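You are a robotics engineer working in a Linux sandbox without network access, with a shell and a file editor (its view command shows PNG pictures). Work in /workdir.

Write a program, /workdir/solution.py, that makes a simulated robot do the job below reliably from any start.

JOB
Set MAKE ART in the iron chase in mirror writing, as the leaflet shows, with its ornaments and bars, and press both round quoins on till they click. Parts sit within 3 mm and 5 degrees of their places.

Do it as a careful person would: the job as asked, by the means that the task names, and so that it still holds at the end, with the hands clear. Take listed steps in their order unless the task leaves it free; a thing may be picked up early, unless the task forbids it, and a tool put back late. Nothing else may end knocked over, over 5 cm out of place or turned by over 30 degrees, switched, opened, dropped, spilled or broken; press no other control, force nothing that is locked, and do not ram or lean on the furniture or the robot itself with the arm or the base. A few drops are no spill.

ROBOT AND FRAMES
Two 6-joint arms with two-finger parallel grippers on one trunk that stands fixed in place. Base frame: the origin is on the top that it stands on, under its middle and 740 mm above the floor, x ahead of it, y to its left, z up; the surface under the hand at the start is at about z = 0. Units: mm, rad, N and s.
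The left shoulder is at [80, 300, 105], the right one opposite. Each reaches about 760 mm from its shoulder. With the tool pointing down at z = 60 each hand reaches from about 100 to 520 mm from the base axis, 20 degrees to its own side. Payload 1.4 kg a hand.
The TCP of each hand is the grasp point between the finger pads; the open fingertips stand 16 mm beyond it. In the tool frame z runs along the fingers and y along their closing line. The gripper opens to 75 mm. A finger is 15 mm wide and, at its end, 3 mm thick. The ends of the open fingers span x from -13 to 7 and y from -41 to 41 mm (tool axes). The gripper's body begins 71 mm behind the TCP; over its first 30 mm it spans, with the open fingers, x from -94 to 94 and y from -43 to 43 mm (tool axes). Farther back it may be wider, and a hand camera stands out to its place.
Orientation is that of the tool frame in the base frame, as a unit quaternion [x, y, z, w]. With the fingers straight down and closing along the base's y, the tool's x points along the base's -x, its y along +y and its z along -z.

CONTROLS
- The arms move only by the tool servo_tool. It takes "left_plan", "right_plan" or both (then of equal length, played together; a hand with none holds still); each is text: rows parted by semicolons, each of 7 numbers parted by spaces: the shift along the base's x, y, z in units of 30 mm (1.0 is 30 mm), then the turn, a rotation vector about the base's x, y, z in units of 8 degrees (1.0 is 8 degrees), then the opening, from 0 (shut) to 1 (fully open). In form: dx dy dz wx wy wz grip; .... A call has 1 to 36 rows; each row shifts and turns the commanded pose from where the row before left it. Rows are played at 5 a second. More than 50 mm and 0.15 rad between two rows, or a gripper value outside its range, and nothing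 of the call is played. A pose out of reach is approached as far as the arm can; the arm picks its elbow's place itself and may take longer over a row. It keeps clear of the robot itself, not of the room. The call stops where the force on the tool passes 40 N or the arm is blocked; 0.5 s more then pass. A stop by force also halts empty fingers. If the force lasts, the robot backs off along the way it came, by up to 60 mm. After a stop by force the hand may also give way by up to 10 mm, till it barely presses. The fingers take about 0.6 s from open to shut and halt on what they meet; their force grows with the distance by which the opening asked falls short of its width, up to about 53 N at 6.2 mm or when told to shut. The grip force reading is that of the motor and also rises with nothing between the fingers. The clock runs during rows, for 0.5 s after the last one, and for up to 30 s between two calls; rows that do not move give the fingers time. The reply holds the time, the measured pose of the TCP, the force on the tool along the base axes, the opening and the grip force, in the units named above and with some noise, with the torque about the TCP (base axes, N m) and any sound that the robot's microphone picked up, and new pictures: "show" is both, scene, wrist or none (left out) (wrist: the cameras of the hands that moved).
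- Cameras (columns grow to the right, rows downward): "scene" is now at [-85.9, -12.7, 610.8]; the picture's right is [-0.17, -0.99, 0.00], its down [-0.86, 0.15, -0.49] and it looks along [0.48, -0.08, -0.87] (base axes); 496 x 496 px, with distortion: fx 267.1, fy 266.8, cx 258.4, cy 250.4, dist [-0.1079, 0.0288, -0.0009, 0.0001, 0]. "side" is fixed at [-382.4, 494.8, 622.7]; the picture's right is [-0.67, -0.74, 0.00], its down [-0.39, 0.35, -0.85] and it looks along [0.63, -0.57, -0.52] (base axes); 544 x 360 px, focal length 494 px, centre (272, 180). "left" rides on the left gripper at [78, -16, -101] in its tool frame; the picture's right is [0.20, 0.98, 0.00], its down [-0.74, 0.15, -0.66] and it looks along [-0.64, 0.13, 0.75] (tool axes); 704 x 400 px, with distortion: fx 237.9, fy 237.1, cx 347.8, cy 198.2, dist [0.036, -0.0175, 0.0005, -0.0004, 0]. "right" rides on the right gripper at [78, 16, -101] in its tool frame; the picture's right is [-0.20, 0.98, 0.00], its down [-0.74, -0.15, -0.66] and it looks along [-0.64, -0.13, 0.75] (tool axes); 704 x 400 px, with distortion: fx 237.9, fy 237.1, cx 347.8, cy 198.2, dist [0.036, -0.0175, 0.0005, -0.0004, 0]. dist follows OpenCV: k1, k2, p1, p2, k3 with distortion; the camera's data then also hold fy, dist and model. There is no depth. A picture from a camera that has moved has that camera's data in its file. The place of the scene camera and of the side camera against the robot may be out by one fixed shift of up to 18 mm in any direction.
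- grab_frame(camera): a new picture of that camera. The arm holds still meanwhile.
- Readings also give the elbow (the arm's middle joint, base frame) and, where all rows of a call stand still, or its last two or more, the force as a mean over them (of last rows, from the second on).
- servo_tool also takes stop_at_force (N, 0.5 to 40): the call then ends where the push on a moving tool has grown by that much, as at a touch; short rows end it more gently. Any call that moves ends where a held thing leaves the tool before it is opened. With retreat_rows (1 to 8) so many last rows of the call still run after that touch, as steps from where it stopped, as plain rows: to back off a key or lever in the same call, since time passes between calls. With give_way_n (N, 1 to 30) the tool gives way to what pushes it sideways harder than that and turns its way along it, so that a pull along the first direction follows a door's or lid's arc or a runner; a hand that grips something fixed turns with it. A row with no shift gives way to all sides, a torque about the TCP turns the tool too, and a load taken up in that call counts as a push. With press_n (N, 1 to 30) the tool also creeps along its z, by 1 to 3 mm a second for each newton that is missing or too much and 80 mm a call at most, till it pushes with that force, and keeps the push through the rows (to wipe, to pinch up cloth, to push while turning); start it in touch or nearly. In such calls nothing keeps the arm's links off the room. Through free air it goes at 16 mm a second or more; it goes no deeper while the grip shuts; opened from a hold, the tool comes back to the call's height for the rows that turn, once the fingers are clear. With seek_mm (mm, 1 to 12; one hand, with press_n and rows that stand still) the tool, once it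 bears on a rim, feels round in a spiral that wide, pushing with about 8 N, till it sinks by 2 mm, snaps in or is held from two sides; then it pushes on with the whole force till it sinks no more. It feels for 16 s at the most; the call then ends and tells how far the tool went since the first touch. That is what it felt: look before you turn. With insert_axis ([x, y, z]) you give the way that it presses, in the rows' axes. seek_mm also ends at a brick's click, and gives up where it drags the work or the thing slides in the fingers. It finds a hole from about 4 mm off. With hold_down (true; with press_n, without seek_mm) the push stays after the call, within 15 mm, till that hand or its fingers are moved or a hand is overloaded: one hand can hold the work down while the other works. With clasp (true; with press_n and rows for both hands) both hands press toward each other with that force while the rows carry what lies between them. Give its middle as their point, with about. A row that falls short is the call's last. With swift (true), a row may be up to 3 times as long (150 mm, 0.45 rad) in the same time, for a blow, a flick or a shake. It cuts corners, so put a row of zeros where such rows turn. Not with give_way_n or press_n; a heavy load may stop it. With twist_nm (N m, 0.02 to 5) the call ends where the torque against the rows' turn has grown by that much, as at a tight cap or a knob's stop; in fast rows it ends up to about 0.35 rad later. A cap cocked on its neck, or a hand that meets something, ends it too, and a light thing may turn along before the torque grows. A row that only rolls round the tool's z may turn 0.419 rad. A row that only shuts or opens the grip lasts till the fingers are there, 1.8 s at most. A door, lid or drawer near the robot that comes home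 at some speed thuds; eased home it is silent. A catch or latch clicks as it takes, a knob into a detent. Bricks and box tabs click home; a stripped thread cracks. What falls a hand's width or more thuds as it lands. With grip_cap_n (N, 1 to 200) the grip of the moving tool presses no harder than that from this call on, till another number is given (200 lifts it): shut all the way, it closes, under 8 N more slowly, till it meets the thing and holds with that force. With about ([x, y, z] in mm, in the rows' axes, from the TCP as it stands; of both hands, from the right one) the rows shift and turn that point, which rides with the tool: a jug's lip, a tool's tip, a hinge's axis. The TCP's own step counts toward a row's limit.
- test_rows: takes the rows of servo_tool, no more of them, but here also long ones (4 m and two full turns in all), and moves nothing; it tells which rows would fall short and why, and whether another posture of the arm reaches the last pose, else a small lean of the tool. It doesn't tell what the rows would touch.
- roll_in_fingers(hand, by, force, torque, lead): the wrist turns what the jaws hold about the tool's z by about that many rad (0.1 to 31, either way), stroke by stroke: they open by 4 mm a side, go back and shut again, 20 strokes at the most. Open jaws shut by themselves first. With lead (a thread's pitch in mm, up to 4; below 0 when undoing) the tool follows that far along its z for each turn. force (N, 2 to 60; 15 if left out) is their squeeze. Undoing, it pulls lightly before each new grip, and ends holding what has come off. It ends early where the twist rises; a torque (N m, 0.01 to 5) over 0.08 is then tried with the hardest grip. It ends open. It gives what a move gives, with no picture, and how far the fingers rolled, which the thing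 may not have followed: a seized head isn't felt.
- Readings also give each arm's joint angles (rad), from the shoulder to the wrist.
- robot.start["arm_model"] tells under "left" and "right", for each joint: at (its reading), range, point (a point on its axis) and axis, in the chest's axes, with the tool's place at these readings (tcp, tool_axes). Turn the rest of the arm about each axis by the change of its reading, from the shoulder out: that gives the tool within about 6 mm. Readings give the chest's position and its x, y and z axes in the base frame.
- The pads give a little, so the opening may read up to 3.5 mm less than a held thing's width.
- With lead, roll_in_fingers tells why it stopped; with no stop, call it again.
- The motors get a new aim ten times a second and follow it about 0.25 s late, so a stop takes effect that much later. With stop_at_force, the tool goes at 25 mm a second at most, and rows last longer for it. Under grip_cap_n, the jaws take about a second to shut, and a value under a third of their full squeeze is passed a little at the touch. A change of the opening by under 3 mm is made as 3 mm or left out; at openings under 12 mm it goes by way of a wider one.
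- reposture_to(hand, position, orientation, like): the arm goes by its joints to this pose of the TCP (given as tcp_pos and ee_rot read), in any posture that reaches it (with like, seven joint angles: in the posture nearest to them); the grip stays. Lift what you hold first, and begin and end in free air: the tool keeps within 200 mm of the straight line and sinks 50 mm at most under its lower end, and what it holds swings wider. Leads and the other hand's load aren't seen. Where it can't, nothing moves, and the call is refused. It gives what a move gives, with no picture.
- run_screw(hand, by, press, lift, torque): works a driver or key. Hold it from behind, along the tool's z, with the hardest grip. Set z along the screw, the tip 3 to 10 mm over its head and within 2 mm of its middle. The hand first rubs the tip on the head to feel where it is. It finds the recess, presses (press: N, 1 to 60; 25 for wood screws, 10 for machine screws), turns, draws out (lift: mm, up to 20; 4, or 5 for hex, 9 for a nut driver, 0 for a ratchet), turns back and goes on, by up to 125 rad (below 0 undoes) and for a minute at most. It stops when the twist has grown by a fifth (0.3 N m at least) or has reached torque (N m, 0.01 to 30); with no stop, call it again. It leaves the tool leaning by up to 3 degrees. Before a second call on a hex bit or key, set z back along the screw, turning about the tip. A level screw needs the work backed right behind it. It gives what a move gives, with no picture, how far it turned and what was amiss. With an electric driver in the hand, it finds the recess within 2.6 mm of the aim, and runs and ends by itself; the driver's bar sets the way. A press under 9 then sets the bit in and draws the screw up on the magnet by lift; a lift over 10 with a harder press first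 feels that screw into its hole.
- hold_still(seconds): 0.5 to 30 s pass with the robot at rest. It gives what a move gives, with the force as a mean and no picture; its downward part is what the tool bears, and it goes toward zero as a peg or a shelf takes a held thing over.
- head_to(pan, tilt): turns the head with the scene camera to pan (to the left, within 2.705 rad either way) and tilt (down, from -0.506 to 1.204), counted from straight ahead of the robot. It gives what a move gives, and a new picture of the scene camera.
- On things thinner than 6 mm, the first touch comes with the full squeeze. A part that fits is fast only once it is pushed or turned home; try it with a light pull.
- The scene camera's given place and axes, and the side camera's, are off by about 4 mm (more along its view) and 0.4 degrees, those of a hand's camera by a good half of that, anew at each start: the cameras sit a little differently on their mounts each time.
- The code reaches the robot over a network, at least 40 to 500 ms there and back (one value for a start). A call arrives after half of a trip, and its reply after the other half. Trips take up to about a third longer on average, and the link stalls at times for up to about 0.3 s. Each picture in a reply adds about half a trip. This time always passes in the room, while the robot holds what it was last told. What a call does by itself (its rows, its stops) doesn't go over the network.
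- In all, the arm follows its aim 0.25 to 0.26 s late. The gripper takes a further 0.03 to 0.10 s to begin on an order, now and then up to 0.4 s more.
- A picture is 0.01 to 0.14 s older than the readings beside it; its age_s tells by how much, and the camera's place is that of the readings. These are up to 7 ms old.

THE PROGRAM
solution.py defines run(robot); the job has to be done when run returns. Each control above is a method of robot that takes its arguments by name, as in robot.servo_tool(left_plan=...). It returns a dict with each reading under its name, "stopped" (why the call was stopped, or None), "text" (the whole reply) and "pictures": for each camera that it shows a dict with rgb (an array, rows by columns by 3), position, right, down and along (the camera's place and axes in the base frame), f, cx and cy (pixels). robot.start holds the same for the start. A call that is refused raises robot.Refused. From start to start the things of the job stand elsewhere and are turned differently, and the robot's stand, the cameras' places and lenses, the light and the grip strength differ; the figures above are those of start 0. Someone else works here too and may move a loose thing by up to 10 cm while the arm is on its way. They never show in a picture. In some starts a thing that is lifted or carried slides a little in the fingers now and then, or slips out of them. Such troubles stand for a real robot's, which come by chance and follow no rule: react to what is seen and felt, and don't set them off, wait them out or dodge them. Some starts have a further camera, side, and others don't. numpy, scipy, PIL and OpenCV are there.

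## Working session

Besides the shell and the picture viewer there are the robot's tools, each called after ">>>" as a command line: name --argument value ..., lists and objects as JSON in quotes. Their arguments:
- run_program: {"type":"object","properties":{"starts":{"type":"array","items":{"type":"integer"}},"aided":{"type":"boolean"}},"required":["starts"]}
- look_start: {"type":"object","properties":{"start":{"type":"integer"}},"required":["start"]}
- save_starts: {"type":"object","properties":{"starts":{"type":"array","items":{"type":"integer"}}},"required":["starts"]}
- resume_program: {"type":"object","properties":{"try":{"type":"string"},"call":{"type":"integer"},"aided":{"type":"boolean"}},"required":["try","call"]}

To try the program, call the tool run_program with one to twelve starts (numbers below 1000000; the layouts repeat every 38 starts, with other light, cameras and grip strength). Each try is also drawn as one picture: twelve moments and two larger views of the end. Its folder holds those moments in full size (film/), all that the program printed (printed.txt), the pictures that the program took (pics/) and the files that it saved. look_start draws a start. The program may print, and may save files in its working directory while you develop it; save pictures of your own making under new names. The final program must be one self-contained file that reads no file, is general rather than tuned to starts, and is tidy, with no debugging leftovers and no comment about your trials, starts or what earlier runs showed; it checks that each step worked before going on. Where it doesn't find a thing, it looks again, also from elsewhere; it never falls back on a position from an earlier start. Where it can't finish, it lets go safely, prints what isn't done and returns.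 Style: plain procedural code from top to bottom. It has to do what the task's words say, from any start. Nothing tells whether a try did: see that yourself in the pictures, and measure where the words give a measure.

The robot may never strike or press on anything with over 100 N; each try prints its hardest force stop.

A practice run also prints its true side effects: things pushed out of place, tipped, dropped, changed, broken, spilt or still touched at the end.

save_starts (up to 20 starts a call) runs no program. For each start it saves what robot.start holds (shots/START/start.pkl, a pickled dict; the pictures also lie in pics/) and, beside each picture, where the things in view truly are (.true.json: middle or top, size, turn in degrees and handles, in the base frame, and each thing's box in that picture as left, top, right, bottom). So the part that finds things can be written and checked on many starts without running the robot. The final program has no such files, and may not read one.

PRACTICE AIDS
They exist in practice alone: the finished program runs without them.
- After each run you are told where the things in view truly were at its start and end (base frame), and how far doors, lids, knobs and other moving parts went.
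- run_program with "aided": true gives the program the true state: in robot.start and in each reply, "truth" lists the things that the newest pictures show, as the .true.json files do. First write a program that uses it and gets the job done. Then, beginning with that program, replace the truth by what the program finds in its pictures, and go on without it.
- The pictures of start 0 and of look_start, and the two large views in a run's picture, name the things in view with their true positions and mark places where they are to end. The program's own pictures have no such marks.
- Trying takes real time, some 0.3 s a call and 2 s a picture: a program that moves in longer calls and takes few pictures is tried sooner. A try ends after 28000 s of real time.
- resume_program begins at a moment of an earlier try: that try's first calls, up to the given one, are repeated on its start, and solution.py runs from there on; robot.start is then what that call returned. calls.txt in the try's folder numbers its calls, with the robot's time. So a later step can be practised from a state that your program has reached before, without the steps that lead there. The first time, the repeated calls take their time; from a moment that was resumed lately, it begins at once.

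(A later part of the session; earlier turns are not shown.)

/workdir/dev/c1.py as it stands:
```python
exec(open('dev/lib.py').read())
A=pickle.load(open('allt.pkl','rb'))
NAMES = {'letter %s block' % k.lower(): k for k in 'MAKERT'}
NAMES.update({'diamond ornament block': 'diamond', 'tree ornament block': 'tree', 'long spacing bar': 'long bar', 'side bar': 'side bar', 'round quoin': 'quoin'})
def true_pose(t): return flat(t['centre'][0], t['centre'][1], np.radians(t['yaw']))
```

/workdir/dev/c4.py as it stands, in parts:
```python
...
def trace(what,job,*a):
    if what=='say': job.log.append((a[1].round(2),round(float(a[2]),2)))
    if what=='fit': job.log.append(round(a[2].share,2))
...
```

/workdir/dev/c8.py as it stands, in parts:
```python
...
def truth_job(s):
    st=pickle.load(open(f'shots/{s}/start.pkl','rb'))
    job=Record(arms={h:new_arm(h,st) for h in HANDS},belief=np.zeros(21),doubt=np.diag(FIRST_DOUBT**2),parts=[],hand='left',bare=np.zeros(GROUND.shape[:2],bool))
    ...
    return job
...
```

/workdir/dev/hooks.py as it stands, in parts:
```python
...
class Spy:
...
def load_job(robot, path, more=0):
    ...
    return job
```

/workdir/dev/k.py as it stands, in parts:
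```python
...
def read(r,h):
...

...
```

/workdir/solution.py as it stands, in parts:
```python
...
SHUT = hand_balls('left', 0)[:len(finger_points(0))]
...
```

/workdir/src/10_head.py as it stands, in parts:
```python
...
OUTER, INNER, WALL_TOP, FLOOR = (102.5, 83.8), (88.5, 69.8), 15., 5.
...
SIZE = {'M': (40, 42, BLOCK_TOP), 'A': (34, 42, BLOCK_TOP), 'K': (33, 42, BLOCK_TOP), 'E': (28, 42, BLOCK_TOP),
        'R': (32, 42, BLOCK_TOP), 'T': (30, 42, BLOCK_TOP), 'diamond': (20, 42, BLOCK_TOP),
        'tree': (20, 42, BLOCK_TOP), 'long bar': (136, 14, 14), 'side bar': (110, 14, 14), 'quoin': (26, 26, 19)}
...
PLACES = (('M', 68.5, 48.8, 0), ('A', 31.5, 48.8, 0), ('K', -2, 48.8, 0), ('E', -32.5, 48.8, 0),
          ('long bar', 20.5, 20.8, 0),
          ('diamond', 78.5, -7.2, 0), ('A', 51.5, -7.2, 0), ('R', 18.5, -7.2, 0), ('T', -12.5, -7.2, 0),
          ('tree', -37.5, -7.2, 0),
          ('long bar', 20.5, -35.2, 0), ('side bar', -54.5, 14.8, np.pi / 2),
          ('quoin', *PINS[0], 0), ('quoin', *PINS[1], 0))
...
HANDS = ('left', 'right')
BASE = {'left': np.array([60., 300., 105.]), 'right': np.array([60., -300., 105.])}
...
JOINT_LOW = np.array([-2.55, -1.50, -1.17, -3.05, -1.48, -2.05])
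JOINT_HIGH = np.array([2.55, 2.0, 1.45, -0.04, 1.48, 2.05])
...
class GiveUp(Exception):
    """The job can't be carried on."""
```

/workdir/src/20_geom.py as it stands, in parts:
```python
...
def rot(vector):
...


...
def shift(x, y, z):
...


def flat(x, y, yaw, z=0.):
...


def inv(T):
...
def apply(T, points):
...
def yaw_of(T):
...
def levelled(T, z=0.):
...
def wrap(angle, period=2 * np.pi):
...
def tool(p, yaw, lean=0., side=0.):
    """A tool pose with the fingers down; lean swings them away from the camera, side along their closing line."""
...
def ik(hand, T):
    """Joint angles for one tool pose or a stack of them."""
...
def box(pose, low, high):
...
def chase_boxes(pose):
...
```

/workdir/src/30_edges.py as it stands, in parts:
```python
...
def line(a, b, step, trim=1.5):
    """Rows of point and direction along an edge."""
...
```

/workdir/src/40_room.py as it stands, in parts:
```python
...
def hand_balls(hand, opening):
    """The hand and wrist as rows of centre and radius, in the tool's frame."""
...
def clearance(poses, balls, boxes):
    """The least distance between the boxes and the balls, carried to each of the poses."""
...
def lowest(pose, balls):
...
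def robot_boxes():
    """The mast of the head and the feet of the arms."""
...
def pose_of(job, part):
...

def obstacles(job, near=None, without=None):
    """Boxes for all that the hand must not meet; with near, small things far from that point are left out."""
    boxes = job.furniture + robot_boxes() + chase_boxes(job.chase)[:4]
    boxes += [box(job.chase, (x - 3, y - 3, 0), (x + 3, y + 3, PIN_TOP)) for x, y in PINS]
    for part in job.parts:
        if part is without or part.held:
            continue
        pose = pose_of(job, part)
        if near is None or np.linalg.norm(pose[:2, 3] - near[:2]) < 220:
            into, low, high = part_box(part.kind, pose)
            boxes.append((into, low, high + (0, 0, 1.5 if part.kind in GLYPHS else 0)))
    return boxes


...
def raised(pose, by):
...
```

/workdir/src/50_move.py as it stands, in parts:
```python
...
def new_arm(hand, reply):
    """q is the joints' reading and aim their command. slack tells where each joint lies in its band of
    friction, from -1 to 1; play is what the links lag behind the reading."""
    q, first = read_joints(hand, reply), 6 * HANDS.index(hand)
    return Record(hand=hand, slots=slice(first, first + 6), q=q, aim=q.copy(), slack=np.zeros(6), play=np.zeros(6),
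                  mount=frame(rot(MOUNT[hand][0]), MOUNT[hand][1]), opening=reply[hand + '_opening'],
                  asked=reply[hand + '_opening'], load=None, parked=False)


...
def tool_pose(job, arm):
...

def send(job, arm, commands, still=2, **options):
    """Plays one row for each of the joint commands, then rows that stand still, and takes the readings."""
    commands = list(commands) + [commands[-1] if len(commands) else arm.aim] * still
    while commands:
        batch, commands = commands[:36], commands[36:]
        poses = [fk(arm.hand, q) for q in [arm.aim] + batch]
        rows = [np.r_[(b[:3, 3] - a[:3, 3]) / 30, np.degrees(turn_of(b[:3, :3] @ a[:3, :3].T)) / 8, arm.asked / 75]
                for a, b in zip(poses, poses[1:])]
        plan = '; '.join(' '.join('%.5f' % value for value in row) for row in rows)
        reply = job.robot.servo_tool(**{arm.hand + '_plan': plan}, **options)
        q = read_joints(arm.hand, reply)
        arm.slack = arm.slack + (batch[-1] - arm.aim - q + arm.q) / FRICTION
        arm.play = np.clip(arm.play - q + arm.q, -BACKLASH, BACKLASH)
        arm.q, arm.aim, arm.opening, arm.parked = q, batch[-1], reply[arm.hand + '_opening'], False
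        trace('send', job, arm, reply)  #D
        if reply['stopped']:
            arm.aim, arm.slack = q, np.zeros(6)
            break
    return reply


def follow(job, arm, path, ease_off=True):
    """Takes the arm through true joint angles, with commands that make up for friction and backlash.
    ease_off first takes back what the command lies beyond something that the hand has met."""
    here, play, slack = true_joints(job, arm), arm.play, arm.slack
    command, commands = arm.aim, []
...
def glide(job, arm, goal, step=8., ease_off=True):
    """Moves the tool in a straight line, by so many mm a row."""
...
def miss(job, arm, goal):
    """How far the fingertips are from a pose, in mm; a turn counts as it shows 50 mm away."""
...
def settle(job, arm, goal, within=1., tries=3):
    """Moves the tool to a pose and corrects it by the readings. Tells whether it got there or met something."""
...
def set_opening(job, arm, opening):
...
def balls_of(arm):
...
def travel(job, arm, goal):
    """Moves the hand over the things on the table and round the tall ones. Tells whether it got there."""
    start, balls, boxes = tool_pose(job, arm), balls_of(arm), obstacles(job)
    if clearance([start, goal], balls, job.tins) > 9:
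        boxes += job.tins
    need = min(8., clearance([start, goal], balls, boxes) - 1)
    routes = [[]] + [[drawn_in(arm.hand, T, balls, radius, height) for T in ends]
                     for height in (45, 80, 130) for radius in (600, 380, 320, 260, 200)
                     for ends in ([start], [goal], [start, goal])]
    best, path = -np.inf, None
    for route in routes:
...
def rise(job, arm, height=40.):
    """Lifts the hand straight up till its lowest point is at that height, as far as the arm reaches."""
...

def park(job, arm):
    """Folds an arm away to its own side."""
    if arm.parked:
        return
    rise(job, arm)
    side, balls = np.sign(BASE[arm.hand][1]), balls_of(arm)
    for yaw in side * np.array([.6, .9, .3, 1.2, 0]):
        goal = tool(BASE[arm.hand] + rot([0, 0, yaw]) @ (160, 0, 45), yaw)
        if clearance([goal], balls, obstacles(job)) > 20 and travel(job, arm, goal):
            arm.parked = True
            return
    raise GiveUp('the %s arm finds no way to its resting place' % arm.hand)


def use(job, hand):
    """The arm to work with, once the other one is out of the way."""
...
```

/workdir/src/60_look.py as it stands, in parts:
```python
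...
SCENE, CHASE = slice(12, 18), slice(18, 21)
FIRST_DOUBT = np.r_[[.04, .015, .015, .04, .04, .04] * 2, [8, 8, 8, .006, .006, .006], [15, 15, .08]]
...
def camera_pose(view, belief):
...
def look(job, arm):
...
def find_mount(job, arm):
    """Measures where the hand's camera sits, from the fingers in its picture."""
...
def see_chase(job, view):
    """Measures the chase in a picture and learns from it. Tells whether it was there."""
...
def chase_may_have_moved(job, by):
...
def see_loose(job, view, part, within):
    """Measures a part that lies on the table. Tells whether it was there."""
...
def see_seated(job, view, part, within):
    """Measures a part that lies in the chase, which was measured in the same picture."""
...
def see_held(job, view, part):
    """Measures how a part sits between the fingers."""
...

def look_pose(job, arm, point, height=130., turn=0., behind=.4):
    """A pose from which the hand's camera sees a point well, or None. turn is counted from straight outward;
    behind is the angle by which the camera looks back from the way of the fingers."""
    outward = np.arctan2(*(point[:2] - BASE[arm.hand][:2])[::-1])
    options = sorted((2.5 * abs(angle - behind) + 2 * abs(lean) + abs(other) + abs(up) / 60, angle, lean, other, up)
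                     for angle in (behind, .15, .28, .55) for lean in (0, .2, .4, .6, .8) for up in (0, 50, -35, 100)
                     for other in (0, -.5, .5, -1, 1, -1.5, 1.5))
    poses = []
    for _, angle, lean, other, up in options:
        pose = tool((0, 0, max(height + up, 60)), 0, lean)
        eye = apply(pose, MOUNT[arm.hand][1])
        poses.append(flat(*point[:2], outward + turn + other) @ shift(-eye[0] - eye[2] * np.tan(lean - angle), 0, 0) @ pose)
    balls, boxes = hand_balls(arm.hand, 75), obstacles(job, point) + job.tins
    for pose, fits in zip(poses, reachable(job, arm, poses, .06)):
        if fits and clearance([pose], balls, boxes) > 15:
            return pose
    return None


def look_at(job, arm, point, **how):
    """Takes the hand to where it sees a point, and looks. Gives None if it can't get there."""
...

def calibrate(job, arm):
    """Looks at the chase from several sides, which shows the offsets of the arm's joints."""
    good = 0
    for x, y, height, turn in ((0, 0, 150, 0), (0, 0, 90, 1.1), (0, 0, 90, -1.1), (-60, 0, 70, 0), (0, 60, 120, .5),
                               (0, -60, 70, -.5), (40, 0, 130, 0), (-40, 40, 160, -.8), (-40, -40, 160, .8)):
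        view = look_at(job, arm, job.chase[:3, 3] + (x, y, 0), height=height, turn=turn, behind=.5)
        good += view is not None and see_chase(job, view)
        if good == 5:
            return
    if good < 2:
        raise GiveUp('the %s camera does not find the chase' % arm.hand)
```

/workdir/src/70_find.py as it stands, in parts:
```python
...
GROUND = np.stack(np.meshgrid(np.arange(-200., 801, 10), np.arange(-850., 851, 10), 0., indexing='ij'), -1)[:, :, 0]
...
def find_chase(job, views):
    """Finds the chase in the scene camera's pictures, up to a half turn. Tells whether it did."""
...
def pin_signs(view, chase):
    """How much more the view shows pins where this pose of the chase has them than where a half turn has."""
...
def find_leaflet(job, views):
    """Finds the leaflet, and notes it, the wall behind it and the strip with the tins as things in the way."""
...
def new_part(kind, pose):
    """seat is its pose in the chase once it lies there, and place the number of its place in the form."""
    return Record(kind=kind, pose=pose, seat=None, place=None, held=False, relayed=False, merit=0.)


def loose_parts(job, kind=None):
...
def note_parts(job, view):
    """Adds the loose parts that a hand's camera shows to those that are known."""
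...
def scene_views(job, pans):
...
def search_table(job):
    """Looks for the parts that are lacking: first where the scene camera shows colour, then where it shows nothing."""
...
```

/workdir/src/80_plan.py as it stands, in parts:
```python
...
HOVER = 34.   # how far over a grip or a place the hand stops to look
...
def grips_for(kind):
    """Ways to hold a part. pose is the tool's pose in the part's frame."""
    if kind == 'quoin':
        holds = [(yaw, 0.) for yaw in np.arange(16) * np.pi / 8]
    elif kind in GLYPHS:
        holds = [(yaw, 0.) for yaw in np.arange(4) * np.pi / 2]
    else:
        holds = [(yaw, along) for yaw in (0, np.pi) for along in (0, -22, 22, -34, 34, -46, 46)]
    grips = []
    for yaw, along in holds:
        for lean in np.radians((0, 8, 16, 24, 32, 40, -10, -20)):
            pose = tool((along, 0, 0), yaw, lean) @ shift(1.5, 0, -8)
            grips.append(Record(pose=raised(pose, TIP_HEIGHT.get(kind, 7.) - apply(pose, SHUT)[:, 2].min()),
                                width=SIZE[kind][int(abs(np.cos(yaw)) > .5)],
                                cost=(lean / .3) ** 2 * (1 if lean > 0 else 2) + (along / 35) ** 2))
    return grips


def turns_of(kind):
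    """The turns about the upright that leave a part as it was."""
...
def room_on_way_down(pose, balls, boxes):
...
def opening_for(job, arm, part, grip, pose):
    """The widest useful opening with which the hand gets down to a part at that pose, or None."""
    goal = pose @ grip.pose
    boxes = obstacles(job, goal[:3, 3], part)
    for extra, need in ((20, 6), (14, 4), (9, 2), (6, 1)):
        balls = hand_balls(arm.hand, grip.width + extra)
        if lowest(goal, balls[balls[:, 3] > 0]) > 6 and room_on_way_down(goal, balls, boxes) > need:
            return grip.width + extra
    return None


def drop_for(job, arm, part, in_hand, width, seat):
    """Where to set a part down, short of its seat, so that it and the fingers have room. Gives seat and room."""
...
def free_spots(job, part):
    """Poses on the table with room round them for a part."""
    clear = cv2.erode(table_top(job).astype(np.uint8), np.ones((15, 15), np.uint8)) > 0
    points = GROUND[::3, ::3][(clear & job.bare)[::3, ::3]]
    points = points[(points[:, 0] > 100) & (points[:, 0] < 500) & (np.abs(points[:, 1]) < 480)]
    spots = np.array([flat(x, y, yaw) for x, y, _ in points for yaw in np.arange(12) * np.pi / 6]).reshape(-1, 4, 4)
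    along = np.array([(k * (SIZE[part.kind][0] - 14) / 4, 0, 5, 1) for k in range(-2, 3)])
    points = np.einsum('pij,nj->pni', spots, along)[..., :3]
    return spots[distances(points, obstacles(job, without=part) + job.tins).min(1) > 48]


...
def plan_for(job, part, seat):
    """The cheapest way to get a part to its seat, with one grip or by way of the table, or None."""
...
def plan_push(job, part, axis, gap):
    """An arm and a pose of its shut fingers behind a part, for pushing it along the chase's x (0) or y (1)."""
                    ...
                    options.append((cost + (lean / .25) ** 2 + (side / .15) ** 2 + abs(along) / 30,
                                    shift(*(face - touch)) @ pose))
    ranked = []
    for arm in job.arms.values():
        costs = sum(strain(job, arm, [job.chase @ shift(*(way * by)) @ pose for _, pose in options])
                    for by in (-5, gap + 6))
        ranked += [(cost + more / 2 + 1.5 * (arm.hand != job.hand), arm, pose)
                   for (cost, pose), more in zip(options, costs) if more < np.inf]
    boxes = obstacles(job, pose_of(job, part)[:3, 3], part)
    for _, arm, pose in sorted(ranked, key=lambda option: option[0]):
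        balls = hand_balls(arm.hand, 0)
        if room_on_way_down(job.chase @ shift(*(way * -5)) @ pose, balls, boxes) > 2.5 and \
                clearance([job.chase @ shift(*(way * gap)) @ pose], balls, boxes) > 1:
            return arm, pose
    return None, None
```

```bash
cd /workdir && sleep 45; tail -n 2 v/p1.txt; tail -n 1 v/p2.txt; cat > dev/c9.py <<'E'
__name__='x'
exec(open('dev/c8.py').read())
for s,xy in ((0,(154,-262)),(3,(150,329)),(14,(159,-276)),(28,(147,292)),(29,(153,311))):
    job=truth_job(s);part=[p for p in job.parts if np.linalg.norm(p.pose[:2,3]-xy)<3][0]
    arm=job.arms['left' if xy[1]>0 else 'right'];print(s,part.kind)
    for yaw in np.arange(4)*np.pi/2:
        row=[]
        for lean in np.radians((16,0,-10,-20,-30,-38)):
            pose=tool((0,0,0),yaw,lean)@shift(1.5,0,-8);pose=part.pose@raised(pose,7-apply(pose,SHUT)[:,2].min())
            w=SIZE[part.kind][int(abs(np.cos(yaw))>.5)];b=hand_balls(arm.hand,w+14)
            q=ik(arm.hand,pose);r=np.minimum(q-JOINT_LOW,JOINT_HIGH-q)
            row.append('%5.2f(j%d) %4.0f %4.0f'%(r.min(),r.argmin()+1,room_on_way_down(pose,b,robot_boxes()),lowest(pose,b[b[:,3]>0])))
        print('  %4.0f'%np.degrees(wrap(yaw+yaw_of(part.pose)-np.arctan2(*(part.pose[:2,3]-BASE[arm.hand][:2])[::-1]))),' | '.join(row))
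E
python3 dev/c9.py; python3 - <<'E'
import cv2,numpy as np
a=cv2.imread('/workdir/start0/pics/000_side.png');b=cv2.imread('/workdir/shots/28/pics/000_scene.png');c=cv2.imread('/workdir/shots/29/pics/000_side.png') 
ims=[cv2.resize(a,None,fx=2.5,fy=2.5,interpolation=cv2.INTER_CUBIC)]
cv2.imwrite('/workdir/v/a.png',cv2.resize(cv2.imread('/workdir/shots/0/pics/000_side.png'),None,fx=2.5,fy=2.5,interpolation=cv2.INTER_CUBIC))
E
```

```text
17 M:r0 A:r0 K:r0 E:r0 long:r0 diam:r0 A:r1 R:r0 T:r0 tree:r0 long:r4 side:r2 quoi:r0 quoi:r1 26s
18 M:l2 A:l1 K:l1 E:l0 long:r0 diam:l1 A:l1 R:l0 T:l0 tree:l0 long:r2 side:r2 quoi:r0 quoi:l1 27s
37 M:l0 A:l0 K:l0 E:l0 long:l0 diam:l0 A:l0 R:l0 T:l2 tree:l0 long:r7 side:r3 quoi:r2 quoi:r0 27s
0 R
   159 -0.76(j6)  -21   82 | -0.48(j6)  -50   90 | -0.08(j6)  -64   76 |  0.13(j4)  -64   59 |  0.11(j3)  -64   40 |  0.06(j1)  -64   24
  -111  0.03(j6)  -22   82 |  0.33(j3)  -22   90 |  0.31(j3)  -22   76 |  0.31(j3)  -21   59 |  0.32(j3)  -21   40 |  0.35(j3)  -21   24
   -21  0.32(j3)  -18   82 |  0.43(j3)  -17   90 |  0.48(j4)  -17   76 |  0.42(j4)  -13   59 |  0.36(j4)    9   40 |  0.30(j4)   28   24
    69  0.35(j3)  -22   82 |  0.39(j3)  -22   90 |  0.43(j3)  -12   76 |  0.45(j4)   -1   59 |  0.42(j4)    3   40 |  0.39(j4)    5   24
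3 diamond
    85  0.33(j4)  -30   82 |  0.35(j3)  -26   90 |  0.37(j3)  -30   76 |  0.40(j3)  -18   59 |  0.43(j4)  -13   40 |  0.42(j4)  -10   24
   175 -1.02(j6)  -29   82 | -0.94(j6)  -53   90 | -0.75(j6)  -63   76 | -0.14(j4)  -64   59 | -0.56(j1)  -80   40 | -0.54(j1)  -69   24
   -95  0.30(j4)  -29   82 |  0.34(j3)  -23   90 |  0.35(j3)  -20   76 |  0.37(j3)  -16   59 |  0.40(j3)  -13   40 |  0.43(j3)  -11   24
    -5  0.30(j3)  -59   82 |  0.42(j3)  -44   90 |  0.47(j4)  -32   76 |  0.42(j4)  -13   59 |  0.35(j4)   10   40 |  0.30(j4)   23   24
14 diamond
  -112  0.02(j6)  -23   82 |  0.33(j3)  -27   90 |  0.31(j3)  -26   76 |  0.31(j3)  -25   59 |  0.32(j3)  -27   40 |  0.34(j3)  -25   24
   -22  0.32(j3)  -19   82 |  0.43(j3)  -19   90 |  0.48(j4)  -22   76 |  0.42(j4)   -6   59 |  0.36(j4)   17   40 |  0.30(j4)   33   24
    68  0.35(j3)  -19   82 |  0.39(j3)  -16   90 |  0.43(j3)  -13   76 |  0.45(j4)   -5   59 |  0.42(j4)    2   40 |  0.39(j4)    4   24
   158 -0.75(j6)  -22   82 | -0.47(j6)  -51   90 | -0.07(j6)  -65   76 |  0.13(j4)  -65   59 |  0.11(j3)  -65   40 |  0.08(j3)  -66   24
28 A
   129 -0.29(j6)  -42   82 |  0.24(j4)  -50   90 |  0.26(j3)  -50   76 |  0.23(j3)  -55   59 |  0.23(j3)  -51   40 |  0.24(j3)  -52   24
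  -141 -0.47(j6)  -42   82 |  0.05(j6)  -60   90 |  0.20(j4)  -63   76 |  0.20(j3)  -59   59 |  0.18(j3)  -60   40 |  0.18(j3)  -62   24
   -51  0.32(j3)  -33   82 |  0.38(j3)  -21   90 |  0.43(j3)  -29   76 |  0.43(j4)  -17   59 |  0.39(j4)   -4   40 |  0.35(j4)    3   24
    39  0.31(j3)  -26   82 |  0.39(j3)  -13   90 |  0.45(j4)  -16   76 |  0.42(j4)   -5   59 |  0.38(j4)   11   40 |  0.34(j4)   11   24
29 E
   -23  0.31(j3)  -48   82 |  0.41(j3)  -44   90 |  0.47(j4)  -32   76 |  0.42(j4)  -17   59 |  0.36(j4)    5   40 |  0.31(j4)   22   24
    67  0.34(j3)  -27   82 |  0.37(j3)  -20   90 |  0.42(j3)  -15   76 |  0.44(j4)   -8   59 |  0.41(j4)    2   40 |  0.38(j4)    5   24
   157 -0.74(j6)  -33   82 | -0.40(j6)  -60   90 |  0.10(j6)  -65   76 |  0.10(j4)  -63   59 |  0.12(j3)  -65   40 |  0.10(j3)  -63   24
  -113 -0.00(j6)  -33   82 |  0.32(j3)  -35   90 |  0.30(j3)  -34   76 |  0.29(j3)  -38   59 |  0.31(j3)  -36   40 |  0.33(j3)  -34   24
```

View /workdir/v/a.png

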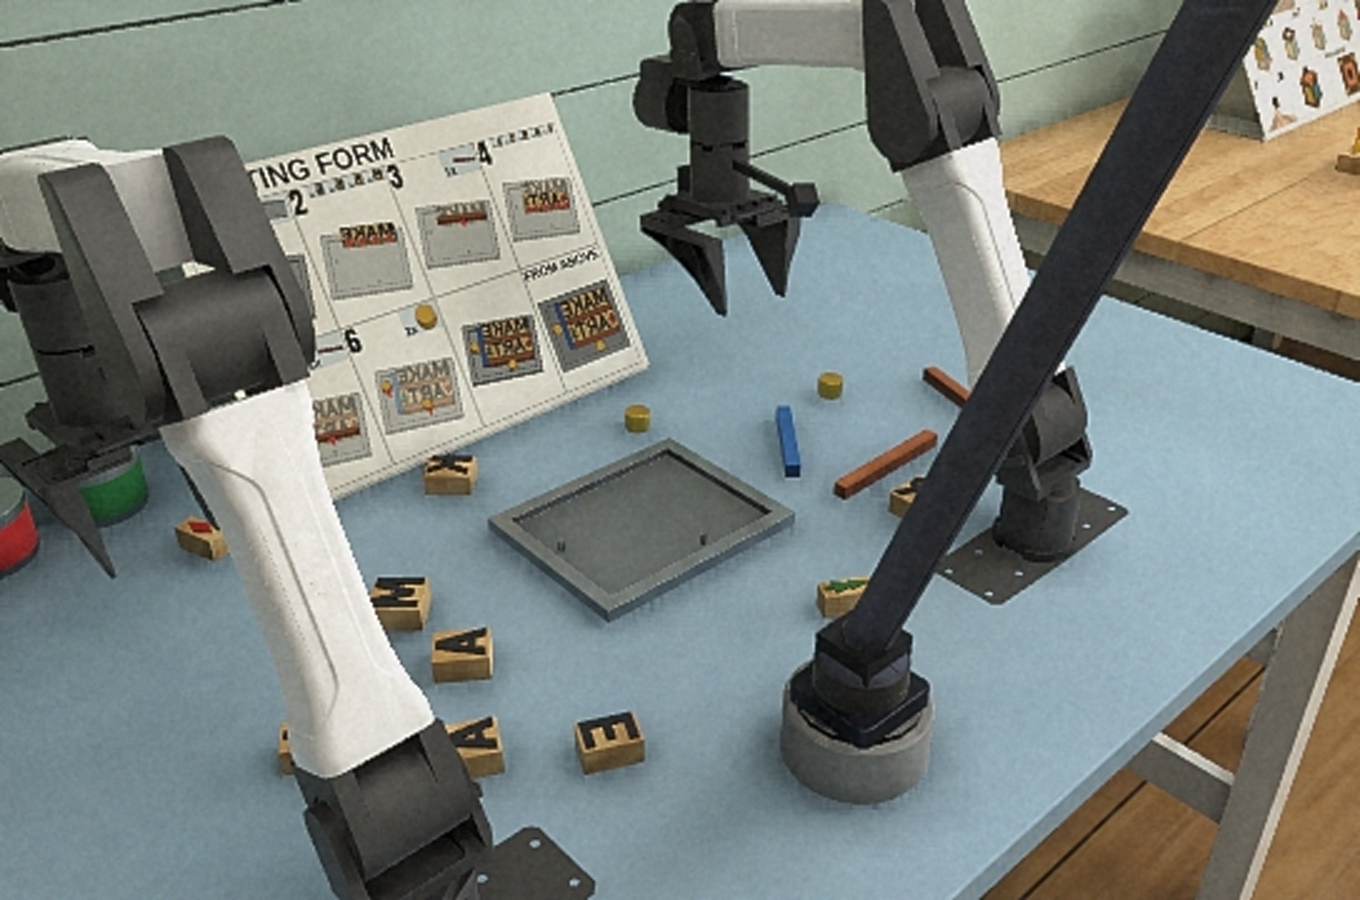

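```bash
cd /workdir && python3 - <<'E'
import re
def sub(f,a,b,n=1):
    s=open(f).read();assert a in s,(f,a);open(f,'w').write(s.replace(a,b))
sub('src/80_plan.py',"40, -10, -20))","40, -10, -20, -30, -38))")
sub('src/80_plan.py',"obstacles(job, goal[:3, 3], part)","obstacles(job, arm, goal[:3, 3], part)")
sub('src/80_plan.py',"obstacles(job, without=part)","obstacles(job, without=part)")
sub('src/80_plan.py',"""    boxes = obstacles(job, pose_of(job, part)[:3, 3], part)
    for _, arm, pose in sorted(ranked, key=lambda option: option[0]):
        balls = hand_balls(arm.hand, 0)
""","""    for _, arm, pose in sorted(ranked, key=lambda option: option[0]):
        balls, boxes = hand_balls(arm.hand, 0), obstacles(job, arm, pose_of(job, part)[:3, 3], part)
""")
sub('src/40_room.py','''def obstacles(job, near=None, without=None):
    """Boxes for all that the hand must not meet; with near, small things far from that point are left out."""
    boxes = job.furniture + robot_boxes() + chase_boxes(job.chase)[:4]
''','''def obstacles(job, arm=None, near=None, without=None):
    """Boxes for all that the arm's hand must not meet; with near, parts far from that point are left out."""
    boxes = job.furniture + robot_boxes() + chase_boxes(job.chase)[:4]
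    boxes += [box(flat(*BASE[other.hand][:2], other.rest), (-170, -65, 125), (265, 65, 480))
              for other in job.arms.values() if arm is not None and other is not arm]
''')
sub('src/60_look.py',"obstacles(job, point)","obstacles(job, arm, point)")
sub('src/60_look.py',"""turn=0., behind=.4):""","""turn=0., ahead=.36):""")
sub('src/60_look.py',"behind is the angle by which the camera looks back from the way of the fingers.","ahead is the angle from the way of the fingers at which the camera has the point.")
sub('src/60_look.py',"abs(angle - behind)","abs(angle - ahead)")
sub('src/60_look.py',"for angle in (behind, .15, .28, .55) for lean in (0, .2, .4, .6, .8) for up","for angle in (ahead, .18, .55) for lean in (0, .2, .4, .6, -.25, -.5) for up")
sub('src/60_look.py',"np.tan(lean - angle)","np.tan(lean + angle)")
sub('src/60_look.py',"turn=turn, behind=.5)","turn=turn)")
s=open('src/60_look.py').read();a=s.index("def calibrate(")
s=s[:a]+'''def calibrate(job, arm):
    """Looks at the chase from several sides, which shows the offsets of the arm's joints. Gives the good views."""
    views = []
    for x, y, height, turn in ((0, 0, 150, 0), (0, 0, 90, 1.1), (0, 0, 90, -1.1), (-60, 0, 70, 0), (0, 60, 120, .5),
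                               (0, -60, 70, -.5), (40, 0, 130, 0), (-40, 40, 160, -.8), (-40, -40, 160, .8)):
        view = look_at(job, arm, job.chase[:3, 3] + (x, y, 0), height=height, turn=turn)
        if view is not None and see_chase(job, view):
            views.append((view, job.chase))
        if len(views) == 5:
            break
    return views


'''
open('src/60_look.py','w').write(s)
sub('src/50_move.py',"start, balls, boxes = tool_pose(job, arm), balls_of(arm), obstacles(job)","start, balls, boxes = tool_pose(job, arm), balls_of(arm), obstacles(job, arm)")
sub('src/50_move.py',"load=None, parked=False)","load=None, parked=False, rest=.6 * np.sign(BASE[hand][1]))")
sub('src/50_move.py','''        goal = tool(BASE[arm.hand] + rot([0, 0, yaw]) @ (160, 0, 45), yaw)
        if clearance([goal], balls, obstacles(job)) > 20 and travel(job, arm, goal):
            arm.parked = True
            return
''','''        goal = folded(arm, yaw)
        if clearance([goal], balls, obstacles(job)) > 20 and travel(job, arm, goal):
            arm.parked, arm.rest = True, yaw
            return
''')
sub('src/50_move.py','''def park(job, arm):''','''def folded(arm, yaw):
    return tool(BASE[arm.hand] + rot([0, 0, yaw]) @ (160, 0, 45), yaw)


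def park(job, arm):''')
sub('src/50_move.py','''    commands = list(commands) + [commands[-1] if len(commands) else arm.aim] * still
    while commands:''','''    commands, heard = list(commands) + [commands[-1] if len(commands) else arm.aim] * still, []
    while commands:''')
sub('src/50_move.py','''            arm.aim, arm.slack = q, np.zeros(6)
            break
    return reply
''','''            arm.aim, arm.slack = q, np.zeros(6)
            break
    if arm.load is not None and arm.asked == 0:
        if reply['stopped'] and still > 1:
            send(job, arm, [], still=1)
        if arm.opening < arm.load.width - 7:
            lose(job, arm.load, tool_pose(job, arm))
    return reply
''')
sub('src/50_move.py',", heard = list(commands) + [commands[-1] if len(commands) else arm.aim] * still, []"," = list(commands) + [commands[-1] if len(commands) else arm.aim] * still")
sub('src/50_move.py','''def send(job, arm, commands''','''def lose(job, part, pose):
    """Forgets a part that isn't where it was thought to be, and notes where to look for it."""
    job.parts = [other for other in job.parts if other is not part]
    job.lost_at = pose[:3, 3] * (1, 1, 0)
    for arm in job.arms.values():
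        if arm.load is part:
            arm.load = None
    raise Setback('lost sight of the %s' % part.kind)


def send(job, arm, commands''')
sub('src/10_head.py','''    """The job can't be carried on."""
''','''    """The job can't be carried on."""


class Setback(Exception):
    """A step didn't work; it can be tried anew after a fresh look."""
''')
E
cat > src/85_work.py <<'E'
# ---------------------------------------------------------------- picking, placing and pushing

def seat_of(number):
    return flat(*PLACES[number][1:], FLOOR)


def go(job, arm, goal):
    rise(job, arm)
    if not travel(job, arm, goal):
        raise Setback('the %s hand did not get through' % arm.hand)


def let_go(job, arm, opening):
    """Opens the fingers, which also ends a push, and lifts the hand off."""
    part, arm.load = arm.load, None
    part.held = False
    set_opening(job, arm, opening)
    rise(job, arm, 38)


def pick(job, part, plan):
    """Grips a part, lifts it and measures how it sits between the fingers."""
    arm, grip = use(job, plan.arm.hand), plan.grip
    rise(job, arm)
    set_opening(job, arm, plan.opening)
    go(job, arm, raised(part.pose @ grip.pose, HOVER))
    for within in (4., 2., 2.):
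        before = part.pose
        if not see_loose(job, look(job, arm), part, within):
            lose(job, part, before)
        if part.kind == 'quoin':
            part.pose = part.pose @ flat(0, 0, yaw_of(inv(part.pose) @ before))
        goal = part.pose @ grip.pose
        if miss(job, arm, raised(goal, HOVER)) < 8:
            break
        settle(job, arm, raised(goal, HOVER), 2.)
    if not (settle(job, arm, raised(goal, 20), 1.5) and settle(job, arm, goal, 1.2)):
        job.lost_at = part.pose[:3, 3]
        raise Setback('the fingers met something beside the %s' % part.kind)
    part.in_hand, part.width = inv(tool_pose(job, arm)) @ part.pose, grip.width
    part.in_hand[1, 3] = inv(grip.pose)[1, 3]
    set_opening(job, arm, 0)
    if abs(arm.opening + 1.5 - grip.width) > 3.5:
        set_opening(job, arm, plan.opening)
        lose(job, part, part.pose)
    arm.load, part.held = part, True
    settle(job, arm, raised(goal, HOVER + 6), 4.)
    see_held(job, look(job, arm), part)


def lay_down(job, arm, spot):
    """Lays what the hand holds on the table."""
    part = arm.load
    go(job, arm, raised(spot @ inv(part.in_hand), HOVER))
    view = look(job, arm)
    see_held(job, view, part)
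    note_parts(job, view)
    goal = spot @ inv(part.in_hand)
    if clearance([goal], balls_of(arm), obstacles(job, arm)) < 1:
        raise Setback('something lies where the %s was to go' % part.kind)
    settle(job, arm, raised(goal, 10), 2.)
    glide(job, arm, raised(goal, -4), 4)
    part.pose, part.relayed = levelled(tool_pose(job, arm) @ part.in_hand), True
    let_go(job, arm, part.width + 16)


def aim_at(job, arm, seat):
    """Looks at the chase and at what the hand holds. Gives the tool's pose with the part at that seat."""
    view = look(job, arm)
    if not see_chase(job, view):
        chase_may_have_moved(job, 6.)
        if not see_chase(job, view):
            job.chase_lost = True
            raise Setback('lost sight of the chase')
    see_held(job, view, arm.load)
    return job.chase @ seat @ inv(arm.load.in_hand)


def set_in(job, arm, seat):
    """Lowers a block or bar into the chase short of its seat, and slides it there as far as the fingers allow."""
    part = arm.load
    drop, _ = drop_for(job, arm, part, part.in_hand, part.width, seat)
    go(job, arm, raised(job.chase @ drop @ inv(part.in_hand), HOVER))
    for _ in range(3):
        settle(job, arm, raised(aim_at(job, arm, drop), 26), 1.5)
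        goal = aim_at(job, arm, drop)
        if settle(job, arm, raised(goal, 14), 1.8, 2) and settle(job, arm, raised(goal, .5), 2., 2):
            break
        settle(job, arm, raised(goal, HOVER), 4.)
    else:
        raise Setback('the %s does not go down into the chase' % part.kind)
    short = (seat - drop)[:3, 3]
    balls, boxes = hand_balls(arm.hand, part.width + 3), obstacles(job, arm, goal[:3, 3])
    for way in np.array([(1, 1, 0), (1, 0, 0), (0, 1, 0), (0, 0, 0)]):
        end = job.chase @ shift(*(way * (short + 2))) @ drop @ inv(part.in_hand)
        if clearance([end], balls, boxes) > .8:
            break
    glide(job, arm, job.chase @ shift(*(way * (short + 3) - (0, 0, 1))) @ drop @ inv(part.in_hand), 4)
    part.seat = shift(*(way * short)) @ drop
    let_go(job, arm, part.width + 4)


def measure(job, part):
    """Measures a part in the chase. One that doesn't lie flat there counts as loose again."""
    arm = job.arms[job.hand]
    set_opening(job, arm, 75)
    for attempt, within in enumerate((2.5, 4., 6.)):
        point = pose_of(job, part)[:3, 3]
        view = look_at(job, arm, point, height=70, turn=attempt - 1.5) if attempt or arm.parked else look(job, arm)
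        if view is not None and see_chase(job, view) and see_seated(job, view, part, within):
            return
    lose(job, part, pose_of(job, part))


def push(job, part, axis, gap):
    """Pushes a part with the shut fingers along the chase's x (0) or y (1) till it bears."""
    arm, pose = plan_push(job, part, axis, gap)
    if arm is None:
        raise Setback('no room to push the %s' % part.kind)
    way = np.eye(3)[axis]
    rise(job, use(job, arm.hand))
    arm.asked = 0.
    go(job, arm, raised(job.chase @ shift(*(way * -5)) @ pose, 26))
    see_chase(job, look(job, arm))
    start = job.chase @ shift(*(way * -5)) @ pose
    if settle(job, arm, raised(start, 14), 1.5) and settle(job, arm, start, 1.8, 2):
        glide(job, arm, job.chase @ shift(*(way * (gap + 6))) @ pose, 4)
        glide(job, arm, job.chase @ shift(*(way * (gap - 6))) @ pose)
        part.seat = shift(*(way * gap)) @ part.seat
    rise(job, arm, 38)
    chase_may_have_moved(job, 1.)


def offset_of(part):
    """How far a part is short of its place along the chase's x and y, and how far it is turned."""
    seat = seat_of(part.place)
    return seat[:2, 3] - part.seat[:2, 3], wrap(yaw_of(inv(seat) @ part.seat), 2 * np.pi / len(turns_of(part.kind)))


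def tighten(job, part):
    """Pushes a part till it lies against its neighbours."""
    for attempt in range(7):
        measure(job, part)
        gaps, skew = offset_of(part)
        trace('say', job, 'gaps', part.kind, gaps, np.degrees(skew))  #D
        play = gaps + abs(skew) * np.abs(part.seat[:2, :2]) [::-1] @ SIZE[part.kind][:2] / 4
        if play.max() < min(1.1 + .3 * attempt, 2.4) and abs(skew) < .06:
            part.seat, part.done = seat_of(part.place), True
            return
        push(job, part, int(play.argmax()), max(0., gaps[play.argmax()]))
    raise GiveUp('the %s does not go into its place' % part.kind)


def height_in_chase(job, arm):
    return (inv(job.chase) @ tool_pose(job, arm) @ arm.load.in_hand)[2, 3] - FLOOR


def press_down(job, arm, force):
    """Presses straight down. Tells whether a click was heard."""
    reply = send(job, arm, [], still=20, press_n=force, insert_axis=[0, 0, -1])
    arm.aim, arm.slack = arm.q, np.zeros(6)
    return clicked(reply)


def clicked(reply):
    return any(word in line for line in reply['text'].split('\n') if line.startswith('heard')
               for word in ('snap', 'click'))


def set_quoin(job, arm, seat):
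    """Lowers a quoin past the bar onto its pin and presses it on."""
    part = arm.load
    to_bar = np.array([1., 0, 0] if seat[0, 3] < -50 else [0, 1., 0])
    along = np.cross(to_bar, (0, 0, 1))
    go(job, arm, raised(job.chase @ seat @ inv(part.in_hand), HOVER))
    for aside in (0, 0, 2, -2, 3.5, -3.5):
        over = shift(*(aside * along - 1.3 * to_bar)) @ seat
        settle(job, arm, raised(aim_at(job, arm, over), 25), 1.2)
        settle(job, arm, raised(aim_at(job, arm, over), 17), .9)
        for step in ((0, 0, 8), 3 * to_bar + (0, 0, 2), 3 * to_bar + 4 * along, 3 * to_bar - 4 * along, -2 * to_bar):
            glide(job, arm, job.chase @ shift(*step) @ over @ inv(part.in_hand), 2.5)
            trace('say', job, 'quoin', (inv(job.chase) @ tool_pose(job, arm) @ part.in_hand - seat)[:3, 3])  #D
            if height_in_chase(job, arm) < 8.3 and step[2] < 8:
                part.done, part.seat = press_down(job, arm, 30), seat
                let_go(job, arm, part.width + 10)
                return
        settle(job, arm, raised(job.chase @ over @ inv(part.in_hand), HOVER), 4.)
    raise Setback('the quoin does not go onto its pin')


def press_quoin(job, part):
    """Presses on top of a quoin that hasn't clicked yet, with the shut fingers."""
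    raise GiveUp('a quoin did not click')


E
cat > src/90_run.py <<'E'
# ---------------------------------------------------------------- the job

def get_bearings(job):
    """Folds the arms in, finds the leaflet and the chase, and learns the arms' errors."""
    for arm in job.arms.values():
        find_mount(job, arm)
        glide(job, arm, folded(arm, arm.q[0]), 20)
    pan = job.robot.start['head pan, tilt'][0]
    for pans in ((pan,), (pan + .35, pan - .35), (.7, 0, -.7)):
        views = scene_views(job, pans)
        if find_chase(job, views) and find_leaflet(job, views):
            break
    else:
        raise GiveUp('the chase and the leaflet were not both found')
    sights = [(view, job.chase) for view in views]
    for hand in sorted(HANDS, key=lambda hand: -np.linalg.norm(BASE[hand] - job.chase[:3, 3])):
        sights += calibrate(job, use(job, hand))
    signs = [pin_signs(view, chase) for view, chase in sights]
    trace('say', job, 'pins', np.array(signs), 'belief', job.belief[:12] * 1e3, job.belief[12:])  #D
    if sum(signs) < 0:
        job.belief[CHASE] += (0, 0, np.pi)
        job.chase = job.chase @ flat(0, 0, np.pi)
    for view in views:
        view.pose = camera_pose(view, job.belief)
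    find_leaflet(job, views)


def fetch(job, number):
    """Takes a part to the place with that number, or on the table to where a second grip can."""
    kind = PLACES[number][0]
    if not loose_parts(job, kind):
        search_table(job)
    plans = [(part, plan_for(job, part, seat_of(number))) for part in loose_parts(job, kind)]
    if not any(plan for _, plan in plans):
        raise GiveUp('no %s is within reach' % kind)
    part, plan = min(((part, plan) for part, plan in plans if plan), key=lambda pair: pair[1].cost)
    trace('say', job, 'PLAN', kind, plan.arm.hand, plan.grip.cost, plan.grip.width, plan.opening, plan.cost, None if plan.spot is None else plan.spot[:2, 3])  #D
    pick(job, part, plan)
    if plan.spot is not None:
        lay_down(job, plan.arm, plan.spot)
    else:
        (set_quoin if kind == 'quoin' else set_in)(job, plan.arm, plan.seat)
        part.place = number


def recover(job):
    """Frees the hand and looks where the trouble was."""
    arm = job.arms[job.hand]
    rise(job, arm)
    if arm.load is not None:
        lay_down(job, arm, levelled(arm.load.pose))
    set_opening(job, arm, 75)
    if job.lost_at is not None:
        view, job.lost_at = look_at(job, arm, job.lost_at), None
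        if view is not None:
            note_parts(job, view)


def open_places(job):
    return [number for number in range(len(PLACES)) if not any(part.place == number and part.done for part in job.parts)]


def set_form(job):
    """Fills the places in the leaflet's order."""
    setbacks, shaken = 0, False
    while open_places(job):
        number = open_places(job)[0]
        trace('state', job, number, PLACES[number][0])  #D
        part = next((part for part in job.parts if part.place == number), None)
        try:
            if shaken:
                shaken = False
                recover(job)
            elif part is None:
                fetch(job, number)
            elif part.kind == 'quoin':
                press_quoin(job, part)
            else:
                tighten(job, part)
        except Setback as trouble:
            print('Trying again:', trouble)
            trace('say', job, 'SETBACK', trouble)  #D
            setbacks, shaken = setbacks + 1, True
            if setbacks > 20:
                raise GiveUp(trouble)


def new_job(robot):
    return Record(robot=robot, arms={hand: new_arm(hand, robot.start) for hand in HANDS}, hand='left',
                  belief=np.zeros(21), doubt=np.diag(FIRST_DOUBT ** 2), chase=np.eye(4), parts=[], furniture=[],
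                  tins=[], bare=np.zeros(GROUND.shape[:2], bool), lost_at=None, chase_lost=False)


def run(robot):
    robot = Spy(robot)  #D
    job = new_job(robot)
    job = resumed(job)  #D
    try:
        if not job.parts:  #D
            pass  #D
        get_bearings(job) if not job.parts else None
        set_form(job)
    except GiveUp as trouble:
        print('Not done:', trouble)
    trace('state', job, 'end')  #D
    for arm in job.arms.values():
        park(job, arm)
E
sed -i 's/held=False, relayed=False, merit=0.)/held=False, relayed=False, done=False, merit=0.)/' src/70_find.py
cat > dev/main.py <<'E'
RESUME = None
def resumed(job):
    return load_job(job.robot, RESUME) if RESUME else job
E
python3 -c "
import pickle;print(list(pickle.load(open('/workdir/shots/3/start.pkl','rb')).keys()))"; ./build.sh dev/main.py
```

```text
['stopped', 'text', 't', 'left_tcp_pos', 'left_ee_rot', 'left_wrist_force', 'left_ft_torque', 'left_opening', 'left_grip_force', 'left_joint angles', 'left_elbow', 'right_tcp_pos', 'right_ee_rot', 'right_wrist_force', 'right_ft_torque', 'right_opening', 'right_grip_force', 'right_joint angles', 'right_elbow', 'chest position', 'chest axes', 'head pan, tilt', 'pictures', 'arm_model']
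```

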